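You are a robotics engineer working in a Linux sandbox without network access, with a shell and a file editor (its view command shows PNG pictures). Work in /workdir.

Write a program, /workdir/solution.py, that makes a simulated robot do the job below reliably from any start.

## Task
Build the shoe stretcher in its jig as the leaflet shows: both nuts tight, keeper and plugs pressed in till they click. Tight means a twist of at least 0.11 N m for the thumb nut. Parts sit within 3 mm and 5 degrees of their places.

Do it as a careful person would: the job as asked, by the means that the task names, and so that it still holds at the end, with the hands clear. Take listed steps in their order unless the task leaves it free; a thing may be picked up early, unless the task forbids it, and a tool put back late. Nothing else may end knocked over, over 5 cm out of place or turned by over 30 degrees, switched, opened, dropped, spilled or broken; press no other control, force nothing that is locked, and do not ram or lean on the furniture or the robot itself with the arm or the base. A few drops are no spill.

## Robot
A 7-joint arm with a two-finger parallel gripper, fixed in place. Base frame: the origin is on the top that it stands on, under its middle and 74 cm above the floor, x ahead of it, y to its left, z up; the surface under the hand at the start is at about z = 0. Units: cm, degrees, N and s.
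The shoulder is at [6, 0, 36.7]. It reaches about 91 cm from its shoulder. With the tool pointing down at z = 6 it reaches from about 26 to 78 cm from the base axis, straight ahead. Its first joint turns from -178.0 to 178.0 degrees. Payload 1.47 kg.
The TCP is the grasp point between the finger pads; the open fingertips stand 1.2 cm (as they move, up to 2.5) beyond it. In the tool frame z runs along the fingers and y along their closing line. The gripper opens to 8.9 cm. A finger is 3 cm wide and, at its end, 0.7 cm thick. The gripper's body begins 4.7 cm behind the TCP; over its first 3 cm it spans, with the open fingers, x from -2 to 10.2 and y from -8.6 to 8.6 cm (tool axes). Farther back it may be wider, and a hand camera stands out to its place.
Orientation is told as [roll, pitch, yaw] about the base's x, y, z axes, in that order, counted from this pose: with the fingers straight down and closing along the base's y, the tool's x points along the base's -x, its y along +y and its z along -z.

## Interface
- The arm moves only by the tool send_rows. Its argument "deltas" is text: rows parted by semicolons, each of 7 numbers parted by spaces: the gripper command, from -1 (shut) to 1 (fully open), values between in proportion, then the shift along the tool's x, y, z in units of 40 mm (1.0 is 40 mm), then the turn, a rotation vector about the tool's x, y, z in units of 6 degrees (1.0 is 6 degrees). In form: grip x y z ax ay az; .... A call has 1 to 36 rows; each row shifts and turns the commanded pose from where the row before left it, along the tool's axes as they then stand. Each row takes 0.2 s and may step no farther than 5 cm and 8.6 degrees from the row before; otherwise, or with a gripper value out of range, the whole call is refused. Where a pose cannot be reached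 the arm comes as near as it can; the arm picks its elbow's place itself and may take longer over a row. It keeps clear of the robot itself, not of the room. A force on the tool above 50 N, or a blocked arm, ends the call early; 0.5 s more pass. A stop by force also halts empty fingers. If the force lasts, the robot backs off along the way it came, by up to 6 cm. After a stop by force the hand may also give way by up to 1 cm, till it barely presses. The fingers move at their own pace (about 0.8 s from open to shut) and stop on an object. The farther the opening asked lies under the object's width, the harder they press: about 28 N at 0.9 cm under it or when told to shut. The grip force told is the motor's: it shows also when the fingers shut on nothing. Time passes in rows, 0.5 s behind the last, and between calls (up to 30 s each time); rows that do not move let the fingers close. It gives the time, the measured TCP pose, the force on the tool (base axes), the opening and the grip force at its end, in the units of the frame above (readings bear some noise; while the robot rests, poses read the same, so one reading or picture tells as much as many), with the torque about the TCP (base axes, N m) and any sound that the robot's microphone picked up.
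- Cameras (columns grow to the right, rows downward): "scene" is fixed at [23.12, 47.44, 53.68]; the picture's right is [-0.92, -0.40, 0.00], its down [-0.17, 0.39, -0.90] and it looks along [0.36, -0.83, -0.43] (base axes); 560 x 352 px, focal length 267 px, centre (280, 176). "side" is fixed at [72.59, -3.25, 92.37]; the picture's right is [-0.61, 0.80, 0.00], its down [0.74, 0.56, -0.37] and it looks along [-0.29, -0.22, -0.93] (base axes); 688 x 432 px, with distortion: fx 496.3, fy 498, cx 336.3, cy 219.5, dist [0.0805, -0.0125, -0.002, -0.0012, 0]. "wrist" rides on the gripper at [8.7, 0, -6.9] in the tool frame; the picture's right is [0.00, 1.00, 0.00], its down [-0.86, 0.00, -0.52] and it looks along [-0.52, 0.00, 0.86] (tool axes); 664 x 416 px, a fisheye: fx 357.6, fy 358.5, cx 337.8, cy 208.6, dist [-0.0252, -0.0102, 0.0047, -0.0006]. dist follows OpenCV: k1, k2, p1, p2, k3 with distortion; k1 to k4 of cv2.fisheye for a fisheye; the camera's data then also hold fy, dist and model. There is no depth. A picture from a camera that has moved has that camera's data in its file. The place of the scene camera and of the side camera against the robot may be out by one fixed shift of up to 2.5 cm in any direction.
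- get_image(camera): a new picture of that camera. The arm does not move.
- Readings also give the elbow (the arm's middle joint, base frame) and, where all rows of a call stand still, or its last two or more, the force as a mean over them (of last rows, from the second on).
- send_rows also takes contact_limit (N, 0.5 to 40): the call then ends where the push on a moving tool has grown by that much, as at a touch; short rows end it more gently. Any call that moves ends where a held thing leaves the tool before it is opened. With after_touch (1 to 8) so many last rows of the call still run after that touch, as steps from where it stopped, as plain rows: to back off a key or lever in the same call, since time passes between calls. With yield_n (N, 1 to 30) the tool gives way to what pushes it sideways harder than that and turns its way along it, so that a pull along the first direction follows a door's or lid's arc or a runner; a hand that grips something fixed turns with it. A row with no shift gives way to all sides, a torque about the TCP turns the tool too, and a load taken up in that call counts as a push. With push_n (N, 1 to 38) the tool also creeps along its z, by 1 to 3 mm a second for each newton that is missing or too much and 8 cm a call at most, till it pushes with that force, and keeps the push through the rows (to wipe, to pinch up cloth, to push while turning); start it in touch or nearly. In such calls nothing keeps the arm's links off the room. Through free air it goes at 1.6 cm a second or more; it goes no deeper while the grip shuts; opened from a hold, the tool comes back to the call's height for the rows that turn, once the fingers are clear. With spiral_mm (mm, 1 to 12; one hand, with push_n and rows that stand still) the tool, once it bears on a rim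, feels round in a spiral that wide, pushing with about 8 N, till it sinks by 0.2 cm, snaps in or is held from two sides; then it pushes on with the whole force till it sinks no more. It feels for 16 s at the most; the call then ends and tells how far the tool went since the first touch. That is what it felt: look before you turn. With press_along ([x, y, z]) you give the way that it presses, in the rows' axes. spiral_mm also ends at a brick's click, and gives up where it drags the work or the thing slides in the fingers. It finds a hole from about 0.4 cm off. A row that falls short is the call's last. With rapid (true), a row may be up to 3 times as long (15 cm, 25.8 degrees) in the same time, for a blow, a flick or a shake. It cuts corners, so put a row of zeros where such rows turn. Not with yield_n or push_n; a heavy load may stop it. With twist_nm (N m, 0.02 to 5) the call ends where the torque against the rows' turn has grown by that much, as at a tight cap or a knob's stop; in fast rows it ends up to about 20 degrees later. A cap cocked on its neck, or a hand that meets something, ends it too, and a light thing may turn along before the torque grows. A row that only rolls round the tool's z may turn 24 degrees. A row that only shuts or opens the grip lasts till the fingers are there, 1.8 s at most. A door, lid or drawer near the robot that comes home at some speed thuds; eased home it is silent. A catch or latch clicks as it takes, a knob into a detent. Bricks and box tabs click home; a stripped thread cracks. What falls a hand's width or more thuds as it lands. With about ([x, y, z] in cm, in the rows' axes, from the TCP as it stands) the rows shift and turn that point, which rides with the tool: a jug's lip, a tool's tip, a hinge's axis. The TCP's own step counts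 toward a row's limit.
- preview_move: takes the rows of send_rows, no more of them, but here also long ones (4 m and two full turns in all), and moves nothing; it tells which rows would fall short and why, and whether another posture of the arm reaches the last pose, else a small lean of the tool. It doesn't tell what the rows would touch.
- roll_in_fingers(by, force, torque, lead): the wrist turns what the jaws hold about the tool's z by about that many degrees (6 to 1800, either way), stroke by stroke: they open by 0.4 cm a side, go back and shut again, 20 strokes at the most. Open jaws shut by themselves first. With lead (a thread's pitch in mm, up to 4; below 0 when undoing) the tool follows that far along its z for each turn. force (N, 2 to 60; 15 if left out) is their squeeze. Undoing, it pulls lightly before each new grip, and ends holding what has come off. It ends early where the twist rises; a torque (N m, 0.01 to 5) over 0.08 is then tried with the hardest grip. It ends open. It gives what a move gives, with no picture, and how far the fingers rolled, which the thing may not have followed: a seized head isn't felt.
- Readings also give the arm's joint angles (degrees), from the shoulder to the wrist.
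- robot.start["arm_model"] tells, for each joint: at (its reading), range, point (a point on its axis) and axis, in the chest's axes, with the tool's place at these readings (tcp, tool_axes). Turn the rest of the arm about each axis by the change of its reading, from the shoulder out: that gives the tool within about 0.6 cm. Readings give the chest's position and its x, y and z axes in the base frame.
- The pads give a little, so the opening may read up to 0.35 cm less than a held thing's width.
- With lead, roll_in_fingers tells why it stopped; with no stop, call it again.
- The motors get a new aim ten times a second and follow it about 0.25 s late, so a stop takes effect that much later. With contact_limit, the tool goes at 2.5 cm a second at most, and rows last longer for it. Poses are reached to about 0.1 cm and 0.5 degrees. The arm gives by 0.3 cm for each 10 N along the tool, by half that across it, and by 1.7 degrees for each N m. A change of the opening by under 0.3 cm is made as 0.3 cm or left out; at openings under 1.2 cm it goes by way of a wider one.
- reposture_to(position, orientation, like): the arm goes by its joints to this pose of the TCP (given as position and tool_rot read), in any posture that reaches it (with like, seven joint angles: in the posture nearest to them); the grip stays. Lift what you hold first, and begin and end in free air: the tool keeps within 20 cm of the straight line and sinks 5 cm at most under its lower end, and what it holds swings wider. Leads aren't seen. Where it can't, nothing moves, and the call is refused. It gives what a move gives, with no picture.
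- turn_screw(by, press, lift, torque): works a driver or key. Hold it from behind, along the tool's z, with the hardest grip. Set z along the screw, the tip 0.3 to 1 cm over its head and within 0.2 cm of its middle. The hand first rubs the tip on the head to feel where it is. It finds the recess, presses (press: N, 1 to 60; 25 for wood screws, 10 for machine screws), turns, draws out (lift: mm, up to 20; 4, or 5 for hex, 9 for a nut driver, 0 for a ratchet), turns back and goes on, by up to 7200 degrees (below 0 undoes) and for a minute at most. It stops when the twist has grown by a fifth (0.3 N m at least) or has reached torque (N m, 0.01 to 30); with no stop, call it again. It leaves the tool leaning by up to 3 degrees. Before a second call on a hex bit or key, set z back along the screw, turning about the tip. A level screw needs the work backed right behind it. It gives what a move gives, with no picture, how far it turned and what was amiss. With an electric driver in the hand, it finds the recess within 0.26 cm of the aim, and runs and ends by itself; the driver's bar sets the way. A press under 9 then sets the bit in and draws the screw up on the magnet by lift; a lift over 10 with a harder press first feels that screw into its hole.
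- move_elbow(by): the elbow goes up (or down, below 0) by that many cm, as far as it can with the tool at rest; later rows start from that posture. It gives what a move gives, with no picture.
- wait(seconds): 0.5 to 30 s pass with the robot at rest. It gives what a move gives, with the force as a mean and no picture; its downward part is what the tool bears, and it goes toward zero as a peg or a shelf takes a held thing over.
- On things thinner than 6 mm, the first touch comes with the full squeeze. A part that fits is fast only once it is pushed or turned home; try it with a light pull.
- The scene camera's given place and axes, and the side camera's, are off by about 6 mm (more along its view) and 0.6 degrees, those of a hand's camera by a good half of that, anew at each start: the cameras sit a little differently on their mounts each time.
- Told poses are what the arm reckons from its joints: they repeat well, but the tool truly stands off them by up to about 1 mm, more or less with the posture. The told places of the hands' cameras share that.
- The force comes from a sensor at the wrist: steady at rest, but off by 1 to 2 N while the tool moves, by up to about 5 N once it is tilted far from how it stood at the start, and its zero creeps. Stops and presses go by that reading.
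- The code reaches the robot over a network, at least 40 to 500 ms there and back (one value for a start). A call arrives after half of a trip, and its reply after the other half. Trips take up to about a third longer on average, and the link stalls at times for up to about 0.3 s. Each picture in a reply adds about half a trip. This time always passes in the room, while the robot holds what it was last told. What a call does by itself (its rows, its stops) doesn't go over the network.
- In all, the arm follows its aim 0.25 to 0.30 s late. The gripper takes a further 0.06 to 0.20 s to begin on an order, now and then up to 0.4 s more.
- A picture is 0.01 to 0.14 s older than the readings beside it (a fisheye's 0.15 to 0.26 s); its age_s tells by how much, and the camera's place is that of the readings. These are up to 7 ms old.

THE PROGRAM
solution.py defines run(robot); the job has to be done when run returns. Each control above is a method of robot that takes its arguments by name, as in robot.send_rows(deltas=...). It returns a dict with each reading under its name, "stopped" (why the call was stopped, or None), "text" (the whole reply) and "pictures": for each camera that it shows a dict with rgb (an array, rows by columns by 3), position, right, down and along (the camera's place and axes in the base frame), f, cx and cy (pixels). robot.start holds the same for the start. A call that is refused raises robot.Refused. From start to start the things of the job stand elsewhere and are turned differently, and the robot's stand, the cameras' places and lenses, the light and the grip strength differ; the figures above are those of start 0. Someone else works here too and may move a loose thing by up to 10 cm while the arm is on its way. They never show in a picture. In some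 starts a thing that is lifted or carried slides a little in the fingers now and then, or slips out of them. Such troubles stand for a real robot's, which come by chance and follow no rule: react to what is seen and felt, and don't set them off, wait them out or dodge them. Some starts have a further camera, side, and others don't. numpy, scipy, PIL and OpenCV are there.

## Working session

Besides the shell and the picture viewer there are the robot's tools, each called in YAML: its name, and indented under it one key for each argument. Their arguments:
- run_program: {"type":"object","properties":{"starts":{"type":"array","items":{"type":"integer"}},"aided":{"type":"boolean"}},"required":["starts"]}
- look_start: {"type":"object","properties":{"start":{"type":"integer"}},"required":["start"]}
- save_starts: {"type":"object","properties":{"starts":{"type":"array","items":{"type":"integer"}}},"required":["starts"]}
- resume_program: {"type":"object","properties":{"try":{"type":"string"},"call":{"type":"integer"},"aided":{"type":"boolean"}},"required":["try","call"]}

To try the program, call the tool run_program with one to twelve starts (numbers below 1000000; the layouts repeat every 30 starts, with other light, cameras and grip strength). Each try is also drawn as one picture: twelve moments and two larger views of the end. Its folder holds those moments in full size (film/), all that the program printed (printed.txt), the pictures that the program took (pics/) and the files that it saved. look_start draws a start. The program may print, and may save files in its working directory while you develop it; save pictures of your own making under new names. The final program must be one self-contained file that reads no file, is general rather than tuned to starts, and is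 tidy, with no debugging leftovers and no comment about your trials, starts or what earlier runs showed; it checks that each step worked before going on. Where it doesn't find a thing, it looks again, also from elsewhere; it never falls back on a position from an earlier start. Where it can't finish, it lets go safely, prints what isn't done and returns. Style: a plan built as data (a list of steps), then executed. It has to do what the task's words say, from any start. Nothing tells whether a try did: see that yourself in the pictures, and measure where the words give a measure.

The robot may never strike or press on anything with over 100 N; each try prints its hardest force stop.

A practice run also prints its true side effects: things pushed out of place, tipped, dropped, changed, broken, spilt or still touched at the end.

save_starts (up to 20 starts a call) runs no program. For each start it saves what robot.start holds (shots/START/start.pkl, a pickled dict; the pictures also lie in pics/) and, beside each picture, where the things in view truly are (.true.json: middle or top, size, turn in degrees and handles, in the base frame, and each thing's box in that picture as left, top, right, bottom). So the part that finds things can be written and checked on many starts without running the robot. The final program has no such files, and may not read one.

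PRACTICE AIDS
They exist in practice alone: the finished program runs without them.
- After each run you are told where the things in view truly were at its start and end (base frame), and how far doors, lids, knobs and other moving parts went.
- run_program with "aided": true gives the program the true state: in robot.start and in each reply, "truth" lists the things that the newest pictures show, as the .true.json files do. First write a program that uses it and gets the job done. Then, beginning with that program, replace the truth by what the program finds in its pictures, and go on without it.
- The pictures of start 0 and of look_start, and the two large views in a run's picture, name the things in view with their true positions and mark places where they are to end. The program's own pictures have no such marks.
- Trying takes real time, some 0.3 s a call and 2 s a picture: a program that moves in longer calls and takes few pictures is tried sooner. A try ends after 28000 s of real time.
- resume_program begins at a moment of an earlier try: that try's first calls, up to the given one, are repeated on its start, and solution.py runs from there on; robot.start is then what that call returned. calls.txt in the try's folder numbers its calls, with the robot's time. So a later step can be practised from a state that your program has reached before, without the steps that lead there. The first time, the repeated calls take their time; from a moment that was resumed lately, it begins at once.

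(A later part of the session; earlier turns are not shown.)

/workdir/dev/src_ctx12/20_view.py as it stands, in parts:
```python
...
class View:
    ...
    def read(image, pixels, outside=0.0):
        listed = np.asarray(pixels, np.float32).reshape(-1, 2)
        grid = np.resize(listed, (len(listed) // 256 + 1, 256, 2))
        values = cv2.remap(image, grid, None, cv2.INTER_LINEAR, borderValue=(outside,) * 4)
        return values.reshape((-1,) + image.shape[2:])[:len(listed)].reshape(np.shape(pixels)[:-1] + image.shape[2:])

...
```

run_program:
  starts: [90,91,92,93,94,95,96,97,98,99]
  aided: true

```text
start 90: the program ran to its end; ended at 1462 s after 501 calls; force stops 0; side effects: none; picture: runs/034_start90/film.png
truly, at the start (base frame, cm): toe half middle [68.7, -32.9, 2.2], turned -95.0 degrees; toe half middle [76.0, -25.1, 2.2], turned -87.0 degrees; heel block middle [26.5, -14.4, 2.3], turned 136.0 degrees; spreader spindle middle [46.6, -16.2, 2.0], turned -100.0 degrees; toe link middle [32.6, -40.4, 1.9], turned -179.0 degrees; brass keeper middle [29.8, -46.4, 1.7], turned -102.0 degrees; thumb nut middle [42.0, -32.4, 0.9], turned -178.0 degrees; bunion plug middle [43.7, -46.6, 1.8], turned 84.0 degrees; bunion plug middle [59.4, -39.1, 1.8], turned 23.0 degrees; thumb nut middle [24.7, -27.5, 0.5], turned -50.0 degrees; bunion plug middle [48.4, -40.8, 1.8], turned -124.0 degrees; bunion plug middle [20.9, -31.0, 1.0], turned 96.0 degrees; parts board middle [41.3, -40.0, 1.3], turned -179.0 degrees
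truly, at the end (base frame, cm): toe half middle [39.2, -21.8, 3.4], turned -180.0 degrees; toe half middle [39.2, -27.2, 3.4], turned -180.0 degrees; heel block middle [58.8, -24.4, 3.5], turned -179.0 degrees; spreader spindle middle [55.7, -24.5, 4.6], turned -180.0 degrees; toe link middle [33.8, -24.5, 4.2], turned 180.0 degrees; brass keeper middle [57.9, -24.4, 5.8], turned -179.0 degrees; thumb nut middle [33.7, -26.7, 4.9], turned 147.0 degrees; bunion plug middle [37.1, -27.1, 4.2], turned 10.0 degrees; bunion plug middle [42.3, -22.3, 5.5], turned 22.0 degrees; thumb nut middle [33.7, -22.3, 4.9], turned -40.0 degrees; bunion plug middle [42.3, -26.7, 5.5], turned -123.0 degrees; bunion plug middle [37.1, -21.9, 4.2], turned -99.0 degrees; parts board middle [41.3, -40.0, 1.3], turned -179.0 degrees; sanding sleeve middle [7.2, -27.5, 2.5], turned -180.0 degrees; brass spacer middle [9.0, -36.5, 0.7], turned 180.0 degrees; leaflet middle [48.2, -59.5, 13.3], turned -179.0 degrees
The shoe stretcher is built.

start 91: the program ran to its end; ended at 1664 s after 602 calls; force stops 0; side effects: none; picture: runs/034_start91/film.png
truly, at the start (base frame, cm): toe half middle [10.6, 37.9, 2.2], turned 87.0 degrees; toe half middle [0.5, 34.8, 2.2], turned 85.0 degrees; heel block middle [51.6, 6.3, 2.3], turned -107.0 degrees; spreader spindle middle [32.3, 36.5, 3.0], turned 0.0 degrees; toe link middle [49.0, 40.0, 1.9], turned 0.0 degrees; brass keeper middle [66.4, 27.5, 0.9], turned -19.0 degrees; thumb nut middle [35.7, 14.9, 0.5], turned -46.0 degrees; bunion plug middle [34.1, 22.2, 2.2], turned 140.0 degrees; bunion plug middle [18.1, 42.0, 1.0], turned 44.0 degrees; thumb nut middle [61.8, 18.4, 0.5], turned -162.0 degrees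; bunion plug middle [44.5, 47.0, 1.0], turned 102.0 degrees; bunion plug middle [60.0, 47.4, 1.0], turned -73.0 degrees; parts board middle [40.3, 39.7, 1.3], turned 0.0 degrees; sanding sleeve middle [72.8, 27.5, 2.5], turned 0.0 degrees; brass spacer middle [71.0, 36.5, 0.7], turned 0.0 degrees; rubber drum middle [81.5, 25.5, 2.5], turned 0.0 degrees
truly, at the end (base frame, cm): toe half middle [40.7, 21.7, 3.4], turned 0.0 degrees; toe half middle [40.7, 27.1, 3.4], turned 0.0 degrees; heel block middle [21.1, 24.5, 3.5], turned 1.0 degrees; spreader spindle middle [24.2, 24.5, 4.6], turned 0.0 degrees; toe link middle [46.3, 24.5, 4.2], turned 0.0 degrees; brass keeper middle [22.0, 24.5, 5.8], turned -179.0 degrees; thumb nut middle [46.2, 22.2, 4.9], turned -61.0 degrees; bunion plug middle [37.7, 26.6, 5.6], turned 142.0 degrees; bunion plug middle [37.6, 22.3, 5.5], turned 2.0 degrees; thumb nut middle [46.3, 26.6, 4.9], turned 164.0 degrees; bunion plug middle [42.9, 27.0, 4.1], turned 177.0 degrees; bunion plug middle [42.8, 21.8, 4.1], turned -9.0 degrees; parts board middle [40.3, 39.7, 1.3], turned 0.0 degrees; sanding sleeve middle [72.8, 27.5, 2.5], turned 0.0 degrees; brass spacer middle [71.0, 36.5, 0.7], turned 0.0 degrees; leaflet middle [33.4, 59.8, 13.3], turned 0.0 degrees
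The shoe stretcher is built.

start 92: the program ran to its end; ended at 1384 s after 484 calls; force stops 0; side effects: none; picture: runs/034_start92/film.png
truly, at the start (base frame, cm): toe half middle [69.2, 28.2, 2.2], turned -39.0 degrees; toe half middle [77.1, 36.4, 2.2], turned -31.0 degrees; heel block middle [29.0, 15.5, 2.3], turned 135.0 degrees; spreader spindle middle [59.5, 7.9, 3.0], turned -135.0 degrees; toe link middle [50.2, -6.4, 1.9], turned -135.0 degrees; brass keeper middle [25.2, -2.1, 0.9], turned -7.0 degrees; thumb nut middle [38.7, -11.3, 1.3], turned -38.0 degrees; bunion plug middle [47.2, -10.1, 1.8], turned 76.0 degrees; bunion plug middle [81.0, 14.6, 1.0], turned -161.0 degrees; thumb nut middle [53.0, -25.8, 0.5], turned -119.0 degrees; bunion plug middle [44.8, 7.7, 2.2], turned -132.0 degrees; bunion plug middle [74.6, 13.1, 1.0], turned -62.0 degrees; knurled nut middle [32.9, -27.9, 0.7], turned -135.0 degrees; brass spacer middle [32.2, -19.5, 0.7], turned -135.0 degrees; leaflet middle [72.3, -11.1, 13.3], turned -135.0 degrees; knurled nut middle [26.5, -23.7, 0.7], turned -135.0 degrees
truly, at the end (base frame, cm): toe half middle [43.1, 12.3, 3.4], turned -135.0 degrees; toe half middle [46.9, 8.5, 3.4], turned -135.0 degrees; heel block middle [58.9, 24.3, 3.5], turned -134.0 degrees; spreader spindle middle [56.7, 22.1, 4.6], turned -135.0 degrees; toe link middle [41.0, 6.5, 4.2], turned -135.0 degrees; brass keeper middle [58.2, 23.6, 5.8], turned 46.0 degrees; thumb nut middle [42.7, 4.9, 4.9], turned -17.0 degrees; bunion plug middle [48.7, 11.0, 5.6], turned 110.0 degrees; bunion plug middle [45.6, 14.1, 5.5], turned -17.0 degrees; thumb nut middle [39.5, 8.1, 4.9], turned -63.0 degrees; bunion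 plug middle [45.3, 7.1, 4.1], turned -123.0 degrees; bunion plug middle [41.7, 10.7, 4.1], turned -49.0 degrees; parts board middle [56.2, 0.0, 1.3], turned -135.0 degrees; sanding sleeve middle [24.5, -14.4, 2.5], turned -135.0 degrees; brass spacer middle [32.2, -19.5, 0.7], turned -135.0 degrees; leaflet middle [72.5, -11.2, 13.3], turned -134.0 degrees
The shoe stretcher is built.

start 93: the program ran to its end; ended at 2040 s after 739 calls; force stops 0; side effects: none; picture: runs/034_start93/film.png
truly, at the start (base frame, cm): toe half middle [69.7, -37.2, 2.2], turned -88.0 degrees; toe half middle [80.0, -24.2, 2.2], turned -81.0 degrees; heel block middle [28.1, -11.9, 2.3], turned -111.0 degrees; spreader spindle middle [40.9, -32.3, 2.4], turned 90.0 degrees; toe link middle [30.6, -40.9, 1.9], turned -180.0 degrees; brass keeper middle [26.2, -21.4, 0.9], turned -176.0 degrees; thumb nut middle [35.2, -46.1, 1.3], turned -103.0 degrees; bunion plug middle [52.6, -33.1, 1.0], turned -84.0 degrees; bunion plug middle [64.9, -35.8, 1.0], turned 174.0 degrees; thumb nut middle [26.0, -39.2, 1.3], turned -62.0 degrees; bunion plug middle [43.4, -46.6, 2.1], turned -9.0 degrees; bunion plug middle [12.2, -43.0, 1.0], turned 33.0 degrees; brass spacer middle [9.0, -36.5, 0.7], turned 180.0 degrees; parts board middle [39.4, -40.6, 1.3], turned -180.0 degrees; sanding sleeve middle [7.2, -27.5, 2.5], turned -180.0 degrees; knurled nut middle [3.5, -43.0, 0.7], turned 180.0 degrees
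truly, at the end (base frame, cm): toe half middle [39.2, -21.7, 3.4], turned 180.0 degrees; toe half middle [39.2, -27.1, 3.4], turned -180.0 degrees; heel block middle [58.8, -24.4, 3.5], turned -179.0 degrees; spreader spindle middle [55.7, -24.4, 4.6], turned -180.0 degrees; toe link middle [33.7, -24.5, 4.2], turned 179.0 degrees; brass keeper middle [57.9, -24.5, 5.8], turned 1.0 degrees; thumb nut middle [33.7, -22.2, 4.9], turned -102.0 degrees; bunion plug middle [42.3, -22.2, 5.5], turned -84.0 degrees; bunion plug middle [37.0, -21.8, 4.1], turned 63.0 degrees; thumb nut middle [33.7, -26.7, 4.9], turned -57.0 degrees; bunion plug middle [37.1, -27.0, 4.1], turned 100.0 degrees; bunion plug middle [42.3, -26.6, 5.6], turned 76.0 degrees; parts board middle [39.4, -40.6, 1.3], turned -180.0 degrees; sanding sleeve middle [7.2, -27.5, 2.5], turned -180.0 degrees; leaflet middle [45.3, -58.9, 13.3], turned 180.0 degrees; brass spacer middle [9.0, -36.5, 0.7], turned 180.0 degrees
The shoe stretcher is built.

start 94: the program ran to its end; ended at 1154 s after 411 calls; force stops 0; side effects: none; picture: runs/034_start94/film.png
truly, at the start (base frame, cm): toe half middle [6.3, 36.7, 2.2], turned 84.0 degrees; toe half middle [-3.3, 29.5, 2.2], turned 64.0 degrees; heel block middle [58.9, 21.0, 2.3], turned -105.0 degrees; spreader spindle middle [36.6, 16.9, 2.3], turned -126.0 degrees; toe link middle [45.8, 39.3, 1.9], turned 3.0 degrees; brass keeper middle [31.1, 38.0, 1.7], turned -18.0 degrees; thumb nut middle [57.2, 27.0, 0.5], turned 173.0 degrees; bunion plug middle [41.0, 43.0, 1.8], turned 152.0 degrees; bunion plug middle [48.5, 26.7, 1.0], turned 130.0 degrees; thumb nut middle [42.1, 39.0, 1.3], turned 148.0 degrees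; bunion plug middle [35.3, 33.7, 1.8], turned -14.0 degrees; bunion plug middle [24.8, 38.0, 1.8], turned 19.0 degrees; sanding sleeve middle [67.8, 27.5, 2.5], turned 0.0 degrees
truly, at the end (base frame, cm): toe half middle [35.7, 21.7, 3.4], turned 0.0 degrees; toe half middle [35.7, 27.1, 3.4], turned 0.0 degrees; heel block middle [16.2, 24.5, 3.5], turned 0.0 degrees; spreader spindle middle [19.2, 24.5, 4.6], turned 0.0 degrees; toe link middle [41.3, 24.4, 4.2], turned 1.0 degrees; brass keeper middle [17.1, 24.5, 5.8], turned 0.0 degrees; thumb nut middle [41.2, 22.2, 4.9], turned -179.0 degrees; bunion plug middle [32.6, 22.3, 5.6], turned 142.0 degrees; bunion plug middle [32.7, 26.6, 5.6], turned 142.0 degrees; thumb nut middle [41.3, 26.6, 4.9], turned 132.0 degrees; bunion plug middle [37.8, 21.8, 4.2], turned -23.0 degrees; bunion plug middle [37.9, 27.0, 4.1], turned -56.0 degrees; parts board middle [37.0, 38.6, 1.3], turned 3.0 degrees; sanding sleeve middle [67.8, 27.5, 2.5], turned 0.0 degrees; leaflet middle [35.3, 59.2, 13.3], turned 0.0 degrees; brass spacer middle [66.0, 36.5, 0.7], turned 0.0 degrees
The shoe stretcher is built.

start 95: the program ran to its end; ended at 1294 s after 458 calls; force stops 0; side effects: none; picture: runs/034_start95/film.png
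truly, at the start (base frame, cm): toe half middle [25.4, 3.0, 2.2], turned 3.0 degrees; toe half middle [29.4, 14.0, 2.2], turned 16.0 degrees; heel block middle [26.6, -43.8, 2.3], turned 94.0 degrees; spreader spindle middle [34.9, -22.3, 3.0], turned -91.0 degrees; toe link middle [38.2, -39.0, 1.9], turned -91.0 degrees; brass keeper middle [41.5, -54.6, 0.9], turned -148.0 degrees; thumb nut middle [18.2, -40.3, 0.5], turned 16.0 degrees; bunion plug middle [44.9, 3.9, 1.0], turned -109.0 degrees; bunion plug middle [26.9, -21.4, 2.2], turned 0.0 degrees; thumb nut middle [14.7, -23.0, 0.5], turned 60.0 degrees; bunion plug middle [25.7, -31.0, 2.2], turned -4.0 degrees; bunion plug middle [41.2, -42.6, 1.8], turned -41.0 degrees; leaflet middle [57.9, -25.6, 13.3], turned -88.0 degrees; parts board middle [38.0, -30.2, 1.3], turned -91.0 degrees
truly, at the end (base frame, cm): toe half middle [21.7, -25.7, 3.4], turned -90.0 degrees; toe half middle [27.1, -25.7, 3.4], turned -90.0 degrees; heel block middle [24.5, -6.2, 3.5], turned -89.0 degrees; spreader spindle middle [24.5, -9.2, 4.6], turned -90.0 degrees; toe link middle [24.4, -31.2, 4.2], turned -89.0 degrees; brass keeper middle [24.5, -7.1, 5.8], turned -90.0 degrees; thumb nut middle [26.7, -31.2, 4.9], turned 27.0 degrees; bunion plug middle [26.6, -22.6, 5.6], turned -166.0 degrees; bunion plug middle [27.1, -27.8, 4.2], turned -2.0 degrees; thumb nut middle [22.2, -31.2, 4.9], turned 3.0 degrees; bunion plug middle [22.3, -22.6, 5.6], turned 0.0 degrees; bunion plug middle [21.8, -27.8, 4.2], turned -56.0 degrees; parts board middle [38.0, -30.2, 1.3], turned -91.0 degrees; sanding sleeve middle [27.5, -57.8, 2.5], turned -90.0 degrees; leaflet middle [57.9, -25.6, 13.3], turned -88.0 degrees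; brass spacer middle [36.5, -56.0, 0.7], turned -90.0 degrees
The shoe stretcher is built.

start 96: the program ran to its end; ended at 1622 s after 588 calls; force stops 0; side effects: none; picture: runs/034_start96/film.png
truly, at the start (base frame, cm): toe half middle [73.1, 29.7, 2.2], turned -46.0 degrees; toe half middle [68.9, 46.9, 2.2], turned -30.0 degrees; heel block middle [34.4, 5.0, 2.3], turned -29.0 degrees; spreader spindle middle [58.3, 15.5, 3.0], turned -135.0 degrees; toe link middle [49.0, 1.2, 1.9], turned -135.0 degrees; brass keeper middle [32.8, -3.3, 0.9], turned -31.0 degrees; thumb nut middle [30.6, 17.7, 0.5], turned -102.0 degrees; bunion plug middle [71.5, 17.4, 2.1], turned -135.0 degrees; bunion plug middle [53.1, -3.1, 1.8], turned -97.0 degrees; thumb nut middle [37.0, -16.5, 0.5], turned -12.0 degrees; bunion plug middle [63.9, 16.0, 1.8], turned -71.0 degrees; bunion plug middle [41.0, -14.4, 1.0], turned -123.0 degrees; parts board middle [55.0, 7.6, 1.3], turned -135.0 degrees; leaflet middle [74.9, -0.2, 13.3], turned -136.0 degrees
truly, at the end (base frame, cm): toe half middle [43.1, 19.4, 3.4], turned -135.0 degrees; toe half middle [46.9, 15.6, 3.4], turned -135.0 degrees; heel block middle [58.9, 31.4, 3.5], turned -134.0 degrees; spreader spindle middle [56.6, 29.2, 4.6], turned -135.0 degrees; toe link middle [41.1, 13.6, 4.2], turned -135.0 degrees; brass keeper middle [58.2, 30.7, 5.8], turned 46.0 degrees; thumb nut middle [39.6, 15.1, 4.9], turned -153.0 degrees; bunion plug middle [45.3, 14.2, 4.1], turned -129.0 degrees; bunion plug middle [45.6, 21.2, 5.6], turned -69.0 degrees; thumb nut middle [42.6, 12.1, 4.9], turned 30.0 degrees; bunion plug middle [41.7, 17.8, 4.1], turned -90.0 degrees; bunion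 plug middle [48.7, 18.1, 5.5], turned -84.0 degrees; parts board middle [55.0, 7.6, 1.3], turned -135.0 degrees; sanding sleeve middle [24.5, -7.3, 2.5], turned -135.0 degrees; leaflet middle [74.9, -0.2, 13.3], turned -136.0 degrees; brass spacer middle [32.2, -12.4, 0.7], turned -135.0 degrees
The shoe stretcher is built.

start 97: the program ran to its end; ended at 1285 s after 456 calls; force stops 1, the hardest at 50 N; side effects: none; picture: runs/034_start97/film.png
truly, at the start (base frame, cm): toe half middle [69.7, -30.4, 2.2], turned -92.0 degrees; toe half middle [80.7, -22.5, 2.2], turned -66.0 degrees; heel block middle [18.1, -26.3, 2.3], turned -75.0 degrees; spreader spindle middle [52.7, -36.8, 2.9], turned 172.0 degrees; toe link middle [31.0, -40.0, 1.9], turned -180.0 degrees; brass keeper middle [16.3, -17.8, 0.9], turned -78.0 degrees; thumb nut middle [24.1, -26.8, 0.5], turned 154.0 degrees; bunion plug middle [41.3, -16.0, 1.0], turned -163.0 degrees; bunion plug middle [39.6, -25.8, 2.2], turned 131.0 degrees; thumb nut middle [16.7, -50.9, 0.5], turned 92.0 degrees; bunion plug middle [37.5, -39.3, 1.8], turned -73.0 degrees; bunion plug middle [70.4, -46.3, 1.0], turned -19.0 degrees; parts board middle [39.8, -39.7, 1.3], turned -180.0 degrees; sanding sleeve middle [7.2, -27.5, 2.5], turned -180.0 degrees; brass spacer middle [9.0, -36.5, 0.7], turned 180.0 degrees; leaflet middle [46.4, -58.4, 13.3], turned 180.0 degrees
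truly, at the end (base frame, cm): toe half middle [39.2, -21.8, 3.4], turned -180.0 degrees; toe half middle [39.2, -27.1, 3.4], turned -180.0 degrees; heel block middle [58.8, -24.5, 3.5], turned -179.0 degrees; spreader spindle middle [55.7, -24.5, 4.6], turned 180.0 degrees; toe link middle [33.7, -24.5, 4.2], turned -180.0 degrees; brass keeper middle [57.9, -24.5, 5.8], turned 1.0 degrees; thumb nut middle [33.6, -22.3, 4.9], turned 164.0 degrees; bunion plug middle [42.2, -26.6, 5.5], turned -179.0 degrees; bunion plug middle [37.0, -21.9, 4.1], turned 130.0 degrees; thumb nut middle [33.6, -26.7, 4.9], turned 116.0 degrees; bunion plug middle [42.2, -22.2, 5.5], turned -53.0 degrees; bunion plug middle [37.0, -27.1, 4.2], turned -144.0 degrees; parts board middle [39.7, -39.7, 1.3], turned -180.0 degrees; sanding sleeve middle [7.2, -27.5, 2.5], turned -180.0 degrees; brass spacer middle [9.0, -36.5, 0.7], turned 180.0 degrees; leaflet middle [46.4, -58.4, 13.3], turned 180.0 degrees
The shoe stretcher is built.

start 98: the program ran to its end; ended at 1626 s after 600 calls; force stops 0; side effects: none; picture: runs/034_start98/film.png
truly, at the start (base frame, cm): toe half middle [29.7, 1.8, 2.2], turned 1.0 degrees; toe half middle [32.1, 18.7, 2.2], turned -63.0 degrees; heel block middle [7.6, -49.1, 2.3], turned 164.0 degrees; spreader spindle middle [11.1, -26.6, 2.0], turned -4.0 degrees; toe link middle [35.0, -34.0, 1.9], turned -90.0 degrees; brass keeper middle [37.1, -28.8, 1.7], turned 119.0 degrees; thumb nut middle [30.1, -50.8, 0.5], turned 15.0 degrees; bunion plug middle [27.1, -26.9, 1.0], turned 88.0 degrees; bunion plug middle [42.7, -19.2, 0.8], turned -166.0 degrees; thumb nut middle [18.2, -40.4, 0.5], turned -49.0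 degrees; bunion plug middle [32.9, -1.0, 1.0], turned 69.0 degrees; bunion plug middle [26.9, -32.9, 0.9], turned 87.0 degrees; parts board middle [34.8, -25.2, 1.3], turned -90.0 degrees; leaflet middle [54.1, -16.1, 13.3], turned -93.0 degrees; sanding sleeve middle [22.5, -57.8, 2.5], turned -90.0 degrees; brass spacer middle [31.5, -56.0, 0.7], turned -90.0 degrees
truly, at the end (base frame, cm): toe half middle [16.8, -25.7, 3.4], turned -90.0 degrees; toe half middle [22.1, -25.7, 3.4], turned -90.0 degrees; heel block middle [19.5, -6.2, 3.5], turned -89.0 degrees; spreader spindle middle [19.5, -9.2, 4.6], turned -90.0 degrees; toe link middle [19.5, -31.2, 4.2], turned -90.0 degrees; brass keeper middle [19.5, -7.1, 5.8], turned -90.0 degrees; thumb nut middle [21.7, -31.3, 4.9], turned 10.0 degrees; bunion plug middle [22.0, -27.8, 4.2], turned 14.0 degrees; bunion plug middle [17.3, -22.6, 5.5], turned -52.0 degrees; thumb nut middle [17.2, -31.2, 4.9], turned -64.0 degrees; bunion plug middle [21.6, -22.7, 5.6], turned -178.0 degrees; bunion plug middle [16.9, -27.8, 4.2], turned -126.0 degrees; parts board middle [34.8, -25.2, 1.3], turned -90.0 degrees; sanding sleeve middle [22.5, -57.8, 2.5], turned -90.0 degrees; brass spacer middle [31.5, -56.0, 0.7], turned -90.0 degrees; leaflet middle [54.1, -16.1, 13.3], turned -93.0 degrees
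The shoe stretcher is built.

start 99: the program ran to its end; ended at 1489 s after 471 calls; force stops 0; side effects: none; picture: runs/034_start99/film.png
truly, at the start (base frame, cm): toe half middle [1.3, 29.5, 2.2], turned 80.0 degrees; toe half middle [-9.7, 30.2, 2.2], turned 91.0 degrees; heel block middle [57.2, 17.1, 2.3], turned -81.0 degrees; spreader spindle middle [28.6, 21.9, 2.6], turned 117.0 degrees; toe link middle [39.0, 40.0, 1.9], turned 0.0 degrees; brass keeper middle [50.2, 50.8, 0.9], turned -147.0 degrees; thumb nut middle [33.7, 43.1, 1.3], turned -163.0 degrees; bunion plug middle [44.7, 34.3, 1.8], turned -11.0 degrees; bunion plug middle [8.7, 31.9, 1.0], turned 162.0 degrees; thumb nut middle [24.7, 36.3, 1.3], turned -66.0 degrees; bunion plug middle [54.3, 32.3, 1.0], turned -151.0 degrees; bunion plug middle [50.1, 46.1, 1.8], turned -95.0 degrees; parts board middle [30.3, 39.7, 1.3], turned 0.0 degrees; leaflet middle [24.9, 59.5, 13.3], turned -2.0 degrees
truly, at the end (base frame, cm): toe half middle [30.7, 21.7, 3.4], turned 0.0 degrees; toe half middle [30.7, 27.1, 3.4], turned 0.0 degrees; heel block middle [11.1, 24.5, 3.5], turned 0.0 degrees; spreader spindle middle [14.2, 24.5, 4.6], turned 0.0 degrees; toe link middle [36.3, 24.5, 4.2], turned 0.0 degrees; brass keeper middle [12.0, 24.5, 5.8], turned 0.0 degrees; thumb nut middle [36.2, 22.2, 4.9], turned 163.0 degrees; bunion plug middle [32.8, 27.0, 4.2], turned -10.0 degrees; bunion plug middle [32.8, 21.8, 4.2], turned 75.0 degrees; thumb nut middle [36.2, 26.6, 4.9], turned -92.0 degrees; bunion plug middle [27.6, 26.6, 5.6], turned -128.0 degrees; bunion plug middle [27.6, 22.2, 5.6], turned -97.0 degrees; parts board middle [30.3, 39.7, 1.3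], turned 0.0 degrees; sanding sleeve middle [62.8, 27.5, 2.5], turned 0.0 degrees; brass spacer middle [61.0, 36.5, 0.7], turned 0.0 degrees; leaflet middle [24.9, 59.5, 13.3], turned -2.0 degrees
The shoe stretcher is built.
```

```bash
cd /workdir/dev; ./sm 034 | grep "==\|!!\|FORCE\|Error\|Traceback" | cut -c1-230; grep -n -B6 -A3 "passed its limit" ../runs/034_start97/log.txt | cut -c1-260
```

```text
== 034_start90
== 034_start91
Rtoe#56: l10/10 !!a part slipped out of the fingers 
Lnut#216: l0/0 !!a part slipped out of the fingers 
LfrontP#389: l5/5 !!a part slipped out of the fingers 
LfrontP#420: l0/0 !!a part slipped out of the fingers 
== 034_start92
Rnut#248: !!the fingers do not come down round the thumb nut 
== 034_start93
Rtoe#75: l15/15 T0.22 !!the right toe half is not home | chk [-0.09, -0.01, 0.31] a0.86
LfrontP#455: gone(plug) ASIDE(plug t180) !!the fingers do not come down round the plug 
LfrontP#479: ASIDE(plug t93) !!the plug does not lie as it seemed to 
LfrontP#488: ASIDE(plug t93) T0.00 ASIDE(plug t93) !!a part slipped out of the fingers 
RfrontP#599: ASIDE(plug t180) T0.00 ASIDE(plug t93) T0.00 l35/15 !!a part slipped out of the fingers 
== 034_start94
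== 034_start95
== 034_start96
keeper#125: ASIDE(keeper t180) T-0.04 ASIDE(keeper t180) T-0.01 ASIDE(keeper t90) !!a part slipped out of the fingers 
RfrontP#464: ASIDE(plug t93) T0.00 l41/10 !!a part slipped out of the fingers 
RfrontP#500: ASIDE(plug t93) !!a part slipped out of the fingers 
== 034_start97
toe link#193: l0/0 FORCE50#210 T0.36 | chk [0.05, 0.05, 0.03] a0.54
== 034_start98
LfrontP#450: ASIDE(plug t93) !!the plug does not lie as it seemed to 
== 034_start99
Rnut#254: !!the thumb nut is no longer where it was 
RfrontP#418: !!the plug does not lie as it seemed to 
218-    fit toe link (v46) moved [-0.01  0.01 -0.04] [-0.82  0.02 -0.  ] agreed 0.50 -> [12.34  0.1   7.13] y179.9 t0.8 T toe link d[-0.01 -0.06 -0.07] dyaw 179.8 tilt 0
219-    in hand  TRUE toe link d[-0.01 -0.06 -0.07] dyaw 179.8 tilt 0
220-    fit toe half (v46) moved [-0.1   0.02 -0.01] [-0.   -0.    0.09] agreed 0.82 -> [6.82 2.69 1.19] y0.3 t0.0 T toe half d[-0.09  0.03 -0.06] dyaw 0.2 tilt 0
221-    fit toe half (v46) moved [-0.07  0.03 -0.01] [-0.   -0.    0.01] agreed 1.00 -> [ 6.81 -2.7   1.19] y0.3 t0.0 T toe half d[-0.07  0.03 -0.06] dyaw 0.2 tilt 0
222-    #208 send_rows {'contact_limit': 8} p[33.62, -24.42, 8.14] q[-15  16 -22 148  20  18  33] F[0.1, 0.4, -0.3] M[-0.07, -0.01, 0.0] w1.79  
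223-    #209 send_rows {'contact_limit': 8} p[33.57, -24.42, 8.13] q[-16  16 -21 148  22  18  31] F[-0.2, 0.6, 0.0] M[-0.08, -0.05, 0.0] w1.79  
224:    #210 send_rows {'contact_limit': 3.0} p[33.56, -24.44, 6.56] q[-19  19 -17 147  25  15  28] F[0.3, -0.3, 0.1] M[0.02, 0.0, 0.01] w1.79 stopped in row 13: the force on the tool passed its limit at 50 N (the readings are from after the stop) 
225-    touch True [-0.02  0.01  0.61]
226-  > check  toe link [call 212, t 505]
227-    view 47 q [-15.   7. -29. 144.  11.  32.  37.]
```

```bash
cd /workdir/dev; cat src/00_head.py src/10_arm.py src/20_view.py
```

```text
"""Builds the shoe stretcher in its jig. Units: cm, N and, inside the program, radians."""
import math
from contextlib import suppress
from dataclasses import dataclass, field, replace
from functools import cached_property

import cv2
import numpy as np
from scipy import ndimage
from scipy.optimize import least_squares
from scipy.spatial import ConvexHull
from scipy.spatial.transform import Rotation

X, Y, Z = np.eye(3)
DOWN = np.diag([-1.0, 1.0, -1.0])
rad = np.radians


class Trouble(Exception):
    """A step did not work as planned."""


class Missing(Trouble):
    """A part is nowhere to be seen."""


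def unit(v):
    v = np.asarray(v, float)
    return v / np.maximum(np.linalg.norm(v, axis=-1, keepdims=True), 1e-12)


def turn(rotvec):
    return Rotation.from_rotvec(rotvec).as_matrix()


def turn_of(matrix):
    return Rotation.from_matrix(matrix).as_rotvec()


def wrap(angle):
    return (angle + np.pi) % (2 * np.pi) - np.pi


def pose(position=(0, 0, 0), rotation=np.eye(3)):
    """A 4 x 4 pose, or a stack of them."""
    position, rotation = np.asarray(position, float), np.asarray(rotation, float)
    out = np.zeros(np.broadcast_shapes(position.shape[:-1], rotation.shape[:-2]) + (4, 4))
    out[..., :3, :3], out[..., :3, 3], out[..., 3, 3] = rotation, position, 1.0
    return out


def flat(x, y, z=0.0, yaw=0.0):
    return pose((x, y, z), turn(Z * yaw))


def inv(T):
    back = np.swapaxes(T[..., :3, :3], -1, -2)
    return pose(-(back @ T[..., :3, 3:])[..., 0], back)


def apply(T, points):
    return np.asarray(points, float) @ np.swapaxes(T[..., :3, :3], -1, -2) + (
        T[:3, 3] if T.ndim == 2 else T[..., None, :3, 3])


def shifted(T, by):
    return pose(T[..., :3, 3] + by, T[..., :3, :3])


def yaw_of(T):
    return np.arctan2(T[..., 1, 0], T[..., 0, 0])


def tilt_of(T):
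    return np.arccos(np.clip(T[..., 2, 2], -1, 1))


def gap(A, B):
    """Distance and angle between two poses."""
    return np.linalg.norm(A[:3, 3] - B[:3, 3]), np.linalg.norm(turn_of(A[:3, :3].T @ B[:3, :3]))


def between(A, B, share):
    """Poses on the straight way from A to B."""
    share = np.asarray(share, float)[:, None]
    return pose(A[:3, 3] + share * (B[:3, 3] - A[:3, 3]), A[:3, :3] @ turn(share * turn_of(A[:3, :3].T @ B[:3, :3])))


def hand_axes(yaw, pitch=0.0, roll=0.0):
    """Tool axes: fingers down, pitched (above 0 lifts the camera), rolled, then turned about the vertical."""
    yaw, pitch, roll = (np.asarray(a, float)[..., None] for a in (yaw, pitch, roll))
    return turn(yaw * Z) @ turn(roll * X) @ turn(pitch * Y) @ DOWN


def box(x, y, z):
    return np.array([(a, b, c) for a in x for b in y for c in z], float)


def ring(radius, z, count=16, at=(0, 0)):
    angle = np.arange(count) * 2 * np.pi / count
    return np.c_[at[0] + radius * np.cos(angle), at[1] + radius * np.sin(angle), np.full(count, z)]


def prism(polygon, low, high):
    return np.array([(x, y, z) for z in (low, high) for x, y in np.asarray(polygon)[:, :2]], float)


def turned(*levels, count=20, at=(0, 0)):
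    """A round piece about an upright axis, from (radius, z) pairs."""
    return np.concatenate([ring(radius * 1.005, z, count, at) for radius, z in levels])


# ---------------------------------------------------------------- the arm

FULL_OPENING = 8.89
PLATE = ((-13.7, 13.9), (-13.0, 21.7), (7.3, 10.1))
CAMERA_MOUNT = pose((8.65, 0, -6.87), [[0, -0.8563, -0.5165], [1, 0, 0], [0, -0.5165, 0.8563]])


def tip_depth(opening):
    """How far the fingertips stand beyond the TCP at an opening."""
    swing = np.arcsin(0.6448 - (FULL_OPENING - opening) / 11.0)
    return 5.5 * np.cos(swing) - 3.0


class Chain:
    """The arm's kinematics, for many postures at a time."""

    def __init__(self, start):
        model = start['arm_model']
        chest = np.array(start['chest position'], float)
        self.rest = rad(model['at'])
        self.low, self.high = rad(model['range']).T
        self.points = np.array(model['point']) + chest
        self.axes = unit(model['axis'])
        self.tool = pose(np.array(model['tcp']) + chest, turn(turn_of(np.array(model['tool_axes']).T)))
        self.shoulder = self.points[0]
        self.cross = np.array([np.cross(np.eye(3), a) for a in self.axes])

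    def forward(self, q):
        """Tool poses, and the joints' points and axes."""
        R, t = np.broadcast_to(np.eye(3), (len(q), 3, 3)), np.zeros((len(q), 3))
        points, axes = np.empty((len(q), 7, 3)), np.empty((len(q), 7, 3))
        sin, cos = np.sin(q - self.rest), np.cos(q - self.rest)
        for j, K in enumerate(self.cross):
            points[:, j], axes[:, j] = R @ self.points[j] + t, R @ self.axes[j]
            R = R @ (np.eye(3) + sin[:, j, None, None] * K + (1 - cos[:, j, None, None]) * (K @ K))
            t = points[:, j] - R @ self.points[j]
        return pose(t, R) @ self.tool, points, axes

    def azimuth(self, T):
        return np.arctan2(T[..., 1, 3] - self.shoulder[1], T[..., 0, 3] - self.shoulder[0])

    def solve(self, goals, seed=None, rounds=24):
        """Elbow-up postures for tool poses, and whether each is reached with room to spare in the joints."""
        if seed is None:
            wrist = shifted(goals, -20 * goals[:, :3, 2])
            q = np.tile(rad([0, 20, 0, 120, 0, 45, 0]), (len(goals), 1))
            q[:, 0] = self.azimuth(wrist)
            q[:, 6] = wrap(q[:, 0] - np.arctan2(-goals[:, 0, 1], goals[:, 1, 1]) + np.pi)
        else:
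            q = np.array(np.broadcast_to(seed, (len(goals), 7)))
        damping = np.diag([1, 1, 40, 1, 1, 1, 1]) * 1.5
        for _ in range(rounds):
            T, points, axes = self.forward(q)
            miss = np.c_[goals[:, :3, 3] - T[:, :3, 3], 20 * turn_of(goals[:, :3, :3] @ np.swapaxes(T[:, :3, :3], 1, 2))]
            Jt = np.concatenate([np.cross(axes, T[:, None, :3, 3] - points), 20 * axes], 2)
            pull = (Jt @ miss[..., None])[..., 0]
            pull[:, 2] -= 0.3 * damping[2, 2] * q[:, 2]
            step = np.linalg.solve(Jt @ np.swapaxes(Jt, 1, 2) + damping, pull[..., None])[..., 0]
            q = q + step * np.minimum(1, 0.5 / np.maximum(abs(step).max(1, keepdims=True), 1e-9))
            q[:, 6] = wrap(q[:, 6])
            q[:, :6] = np.clip(q[:, :6], np.maximum(self.low, rad([-175, -116, -175, 30, -175, -95, -175]))[:6], self.high[:6])
        spare = np.minimum(q - self.low, self.high - q)
        return q, (np.linalg.norm(miss, axis=1) < 0.15) & (spare.min(1) > rad(6)) & (q[:, 1] > rad(-18))


# ---------------------------------------------------------------- pictures

def soft(value):
    return 0.5 + 0.5 * np.tanh(0.5 * value)


@dataclass
class Lens:
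    """What all pictures share: the camera's place on the tool, gains that undo its colour cast, grey patches, the board."""
    mount: np.ndarray = field(default_factory=CAMERA_MOUNT.copy)
    gains: np.ndarray = field(default_factory=lambda: np.ones(3, np.float32))
    greys: list = field(default_factory=list)
    board: list = field(default_factory=list)


class View:
    """One picture of the wrist camera."""

    def __init__(self, picture, hand, opening, lens):
        self.rgb = np.asarray(picture['rgb'], np.float32)
        self.focal = np.array([picture['f'], picture.get('fy', picture['f'])])
        self.centre = np.array([picture['cx'], picture['cy']])
        self.dist = np.asarray(picture['dist'], float)
        self.hand, self.opening, self.lens = hand, opening, lens
        self.size = np.array(self.rgb.shape[1::-1])
        self.cache = {}

    @property
    def camera(self):
        return self.hand @ self.lens.mount

    @property
    def eye(self):
        return self.camera[:3, 3]

    def bend(self, angle):
        a2, k = angle * angle, self.dist
        return 1 + a2 * (k[0] + a2 * (k[1] + a2 * (k[2] + a2 * k[3])))

    def project(self, points):
        camera = self.camera
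        local = (points - camera[:3, 3]) @ camera[:3, :3]
        radius = np.maximum(np.hypot(local[..., 0], local[..., 1]), 1e-9)
        angle = np.minimum(np.arctan2(radius, local[..., 2]), 1.35)
        return self.centre + self.focal * local[..., :2] * (angle * self.bend(angle) / radius)[..., None]

    def rays(self, pixels):
        m = (np.asarray(pixels, float) - self.centre) / self.focal
        bent = np.maximum(np.linalg.norm(m, axis=-1), 1e-9)
        angle = bent
        for _ in range(6):
            angle = bent / self.bend(angle)
        return np.concatenate([m * (np.sin(angle) / bent)[..., None], np.cos(angle)[..., None]], -1) @ self.camera[:3, :3].T

    def at_height(self, pixels, z):
        rays = self.rays(pixels)
        return self.eye + rays * ((z - self.eye[2]) / np.minimum(rays[..., 2], -1e-3))[..., None]

    @staticmethod
    def read(image, pixels, outside=0.0):
        listed = np.asarray(pixels, np.float32).reshape(-1, 2)
        grid = np.resize(listed, (len(listed) // 256 + 1, 256, 2))
        values = cv2.remap(image, grid, None, cv2.INTER_LINEAR, borderValue=(outside,) * 4)
        return values.reshape((-1,) + image.shape[2:])[:len(listed)].reshape(np.shape(pixels)[:-1] + image.shape[2:])

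    def mask(self, pieces, grow=0):
        """1 where the picture shows any of these convex pieces."""
        mask, axis = np.zeros(self.rgb.shape[:2], np.uint8), self.camera[:3, 2]
        for piece in pieces:
            if (unit(piece - self.eye) @ axis).max() > 0.3:
                cv2.fillConvexPoly(mask, np.int32(16 * cv2.convexHull(np.float32(self.project(piece)))), 1, shift=4)
        return cv2.dilate(mask, np.ones((2 * grow + 1,) * 2, np.uint8))

    @property
    def clear(self):
        """1 where the picture shows the room and not the fingers or the lens's rim."""
        if 'clear' not in self.cache:
            disc = cv2.circle(np.zeros(self.rgb.shape[:2], np.uint8), np.int32(self.centre).tolist(), int(self.focal[0]), 1, -1)
            fingers = self.mask([apply(self.hand, piece) for piece in finger_pieces(self.opening)], 2)
            self.cache['clear'] = np.float32(cv2.erode(disc, np.ones((5, 5), np.uint8), borderValue=0) > fingers)
        return self.cache['clear']

    def cover(self, pieces):
        """Leaves out of the clear part of the picture what these pieces hide."""
        self.cache['clear'] = self.clear * (1 - self.mask(pieces, 2))

    def sees(self, points):
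        return (self.read(self.clear, self.project(points)) > 0.99) & ~behind_stand(self.eye, points)

    @property
    def green(self):
        if 'green' not in self.cache:
            self.cache['green'] = self.rgb @ np.float32([-0.385, 1, -0.615])
        return self.cache['green']

    def layer(self, name):
        """For each pixel: how well it fits a material's colour, its log brightness, or how much it is a dark spot."""
        if name not in self.cache:
            rgb = cv2.GaussianBlur(self.rgb, (0, 0), 0.7)
            r, light, b = cv2.split(np.log(rgb * self.lens.gains + 4))
            redder, warmer = r - light, light - b
            grey = soft((0.18 - np.hypot(redder, warmer + 0.03)) / 0.025)
            glare = soft((rgb[..., 1] - 238) / 3) * np.maximum(soft((rgb[..., 2] - 222) / 4), soft((warmer - 0.42) / 0.02))
            glare = np.maximum(glare, 0.85 * soft((rgb[..., 1] - 249) / 1.5))
            bright = np.log(rgb @ np.float32([0.5, 0.4, 0.1]) + 10)
            blurs = [cv2.GaussianBlur(bright, (0, 0), s) for s in (0.9, 1.5, 2.5, 4.2, 7.0)]
            spot = np.max([wide - fine for fine, wide in zip(blurs, blurs[2:])], 0)
            red, green, blue = cv2.split(rgb * self.lens.gains)
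            dull = (0.62 * soft((19 - red + blue) / 2.5) + 0.38 * soft((6 - red + blue) / 2)) * soft((red - green + 10) / 1.5)
            dark = soft((105 - green) / 8)
            steel = np.maximum(grey * (0.75 * soft((light - 3.55) / 0.06) + 0.25 * soft((light - 3.9) / 0.08)), glare)
            scale = np.clip(self.scale(self.at_height(self.centre, 1.0)), 3, 32)
            shade = cv2.morphologyEx(light, cv2.MORPH_BLACKHAT, np.ones((int(2.8 * scale) | 1,) * 2, np.uint8))
            on_grey = self.mask(self.lens.greys, 2) > 0
            dark = np.where(on_grey, dark * (0.45 * soft((shade - 0.33) / 0.05) + 0.55 * soft((shade - 0.8) / 0.08)), dark)
            steel = np.where(on_grey, 0.45 * steel, steel)
            ringed = cv2.morphologyEx(dull * dark, cv2.MORPH_CLOSE, cv2.getStructuringElement(cv2.MORPH_ELLIPSE, (int(1.3 * scale) | 1,) * 2))
            self.cache.update(
                edge=np.minimum(np.hypot(*np.gradient(blurs[0])) / 0.08, 1),
                tones=np.log(rgb + 12), bright=bright, spot=np.clip(spot / 0.25, 0, 1), black=np.maximum(dull * dark, ringed * soft((6 - red + blue) / 2)), steel=steel,
                brass=np.maximum(soft((warmer - 0.52 - 0.3 * np.maximum(0, 4.4 - light)) / 0.035), 0.7 * glare),
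                red=soft((redder - warmer - 0.27) / 0.035) * soft((redder - 0.3) / 0.03),
                wood=soft((light - 4.72) / 0.12 + np.minimum(0.035 - redder + warmer, 0.1) / 0.025)
                * soft((redder - 0.07) / 0.015) * soft((0.52 - warmer) / 0.03))
            shaded = soft((warmer - redder - 0.05) / 0.02) * soft((redder - 0.07) / 0.015) * soft((light - 3.8) / 0.06)
            self.cache['timber'] = self.off_board(np.maximum(self.cache['wood'] ** 2, shaded), redder + 0.15 * warmer, scale)
        return self.cache[name]

    def off_board(self, wood, tint, scale):
        """A layer of wood without the parts board, which is a little paler than the wooden parts."""
        on_board = self.mask(self.lens.board, 3) > 0
        usual = tint[on_board & (wood > 0.5)]
        deeper = soft((cv2.GaussianBlur(tint, (0, 0), 0.9) - np.percentile(usual, 30) - 0.04) / 0.007) if len(usual) > 500 else 0 * wood
        grain = cv2.getStructuringElement(cv2.MORPH_ELLIPSE, (int(0.9 * scale) | 1,) * 2)
        return np.where(on_board, wood * cv2.morphologyEx(np.float32(deeper), cv2.MORPH_CLOSE, grain), wood)

    def value(self, name, points, unseen=0.0):
        return np.where(self.sees(points), self.read(self.layer(name), self.project(points)), unseen)

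    def scale(self, point):
        """Pixels to a cm at a point."""
        return self.focal[0] / np.linalg.norm(point - self.eye, axis=-1)


def behind_stand(eye, points):
    """Whether the robot's plate hides points from an eye."""
    hidden = False
    for z in (PLATE[2][0], PLATE[2][1]):
        share = np.clip((z - points[..., 2:]) / np.maximum(eye[..., 2:] - points[..., 2:], 1e-3), 0, 1)
        x, y, _ = np.moveaxis(points + share * (eye - points), -1, 0)
        hidden = hidden | (x > PLATE[0][0]) & (x < PLATE[0][1]) & (y > PLATE[1][0]) & (y < PLATE[1][1])
    return hidden


def finger_pieces(opening):
    """Convex pieces that cover the fingers and their links, in the tool frame."""
    half, tip = opening / 2, tip_depth(opening)
    pieces = [box((-1.5, 1.5), (half, half + 0.7), (tip, tip - 4.6)),
              box((-0.9, 0.9), (half, half + 1.45), (tip - 1.5, tip - 4.6)),
              np.r_[box((-1.6, 1.6), (half + 0.2, half + 2.2), (tip - 3.9, tip - 6.5)),
                    box((-1.6, 1.6), (half + 0.2, half + 4.6), (tip - 5.6, tip - 6.5))]]
    return [piece * (1, side, 1) for piece in pieces for side in (1, -1)]


def steepest(view, image, pixels, normals, reach):
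    """Offsets along the normals to where the image falls fastest, and how fast it falls there."""
    steps = np.arange(-reach - 1, reach + 1.1, 0.5)
    line = pixels[:, None] + steps[:, None] * normals[:, None]
    fall = -2 * ndimage.gaussian_filter1d(view.read(image, line), 1.5, axis=1, order=1, mode='nearest')
    best = np.clip((fall * (1 - 0.3 * (steps / reach) ** 2)).argmax(1), 1, len(steps) - 2)
    before, peak, after = (fall[np.arange(len(fall)), best + k] for k in (-1, 0, 1))
    offset = steps[best] + np.clip(0.25 * (before - after) / np.minimum(before - 2 * peak + after, -1e-6), -0.5, 0.5)
    return offset, np.where(abs(offset) < reach, peak, 0.0)


def image_normals(view, points, tangents, outward):
    """Pixels of edge points, and the unit normals of their edges there, pointing outward."""
    pixels = view.project(points)
    along = view.project(points + 0.02 * tangents) - pixels
    normals = unit(np.stack([along[:, 1], -along[:, 0]], 1))
    return pixels, normals * np.sign(((view.project(points + 0.02 * outward) - pixels) * normals).sum(1))[:, None]
```

```bash
cd /workdir/dev; cat src/*.py > /tmp/final.py; python - <<'E'
import ast,re,collections
src=open('/tmp/final.py').read(); t=ast.parse(src)
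loads=collections.Counter()
for n in ast.walk(t):
    if isinstance(n,ast.Name) and isinstance(n.ctx,ast.Load): loads[n.id]+=1
    if isinstance(n,ast.Attribute) and isinstance(n.ctx,ast.Load): loads[n.attr]+=1
defs=[]
for n in ast.walk(t):
    if isinstance(n,(ast.FunctionDef,ast.ClassDef)): defs.append(n.name)
    if isinstance(n,ast.Attribute) and isinstance(n.ctx,ast.Store): defs.append(n.attr)
    if isinstance(n,ast.AnnAssign): defs.append(n.target.id)
    if isinstance(n,(ast.Import,ast.ImportFrom)): defs+= [a.asname or a.name for a in n.names]
for n in t.body:
    if isinstance(n,ast.Assign):
        defs+=[m.id for g in n.targets for m in ast.walk(g) if isinstance(m,ast.Name)]
print('unused globals/attrs',sorted({d for d in defs if not loads[d]}))
for f in ast.walk(t):
    if isinstance(f,ast.FunctionDef):
        st={m.id for m in ast.walk(f) if isinstance(m,ast.Name) and isinstance(m.ctx,ast.Store)}|{a.arg for a in f.args.args}
        ld={m.id for m in ast.walk(f) if isinstance(m,ast.Name) and isinstance(m.ctx,ast.Load)}
        u=st-ld-{'_','self'}
        if u: print(f.name,u)
for i,l in enumerate(src.splitlines(),1):
    if len(l)>140: print(i,len(l),l.strip()[:90])
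print([ (i,l.strip()) for i,l in enumerate(src.splitlines(),1) if '#' in l and not l.startswith('# ---')])
print(len(src.splitlines()), re.findall(r'open\(|print\(|truth|pickle',src))
E
```

```text
unused globals/attrs ['__post_init__', 'run']
search {'row'}
294 142 ringed = cv2.morphologyEx(dull * dark, cv2.MORPH_CLOSE, cv2.getStructuringElement(cv2.MORP
297 168 tones=np.log(rgb + 12), bright=bright, spot=np.clip(spot / 0.25, 0, 1), black=np.maximum(d
581 141 (box((-6, -4, -2, 3, 5, 7), [0], [0]), 'steel', 1.0), (box((9.3, 10.3), (-2.2, -1, 1, 2.2)
1408 142 need = np.where(np.linalg.norm(points - end, axis=2) < 6, np.minimum(need, end[:, 2] - hei
1686 143 shut_heights.room(apply(tools[left], finger_points(opening, grip.width + 0.4 - 3 * margin,
1927 144 kin = [HEEL] if thing.shape is HEEL else [toe for toe in TOES.values() if all(t.shape is n
[(719, 'SWEEP = np.array([2.2, 2.2, 1, 1.6, 1, 1, 1])  # how far each joint moves the hand, against the others'), (784, "# In the jig's frame: the wall behind the bench, and the things of the next job."), (1010, 'SLACK = box(*[np.linspace(-0.135, 0.135, 7)] * 2, [0])[:, :2]  # by how much, in cm, the pictures may disagree'), (1237, 'GIVE = 0.03  # cm for each N along the tool'), (1477, 'doubts: tuple = ()  # pictures that did not bear out the pose'), (1612, 'self.things = [thing for thing in self.things if not (linked and thing in self.loose(LINK))]  # there is only one link'), (1624, "TABLE_CORNER = (-50, -35)  # in the jig's frame"), (1627, '# The play of each open finger, the margin kept round the fingers, and what such a grasp costs.'), (1946, 'for other in bench.loose(shape) if shape in LEAST_SCORE else ():  # there is one toe half of each hand'), (2033, 'AWKWARD = 9.0  # the cost of a grasp above which a part that lies on its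 side is first set more upright'), (2038, "KNOB_DOWN = pose((-5.85, 0, 1.95), turn(Y * rad(-12))) @ flat(5.85, 0)  # from the spindle's seat: its rod just over the heel"), (2135, 'if abs(put[2, 1]) > 0.6:  # the thing rests on the lower finger')]
2482 ['print(', 'print(']
```

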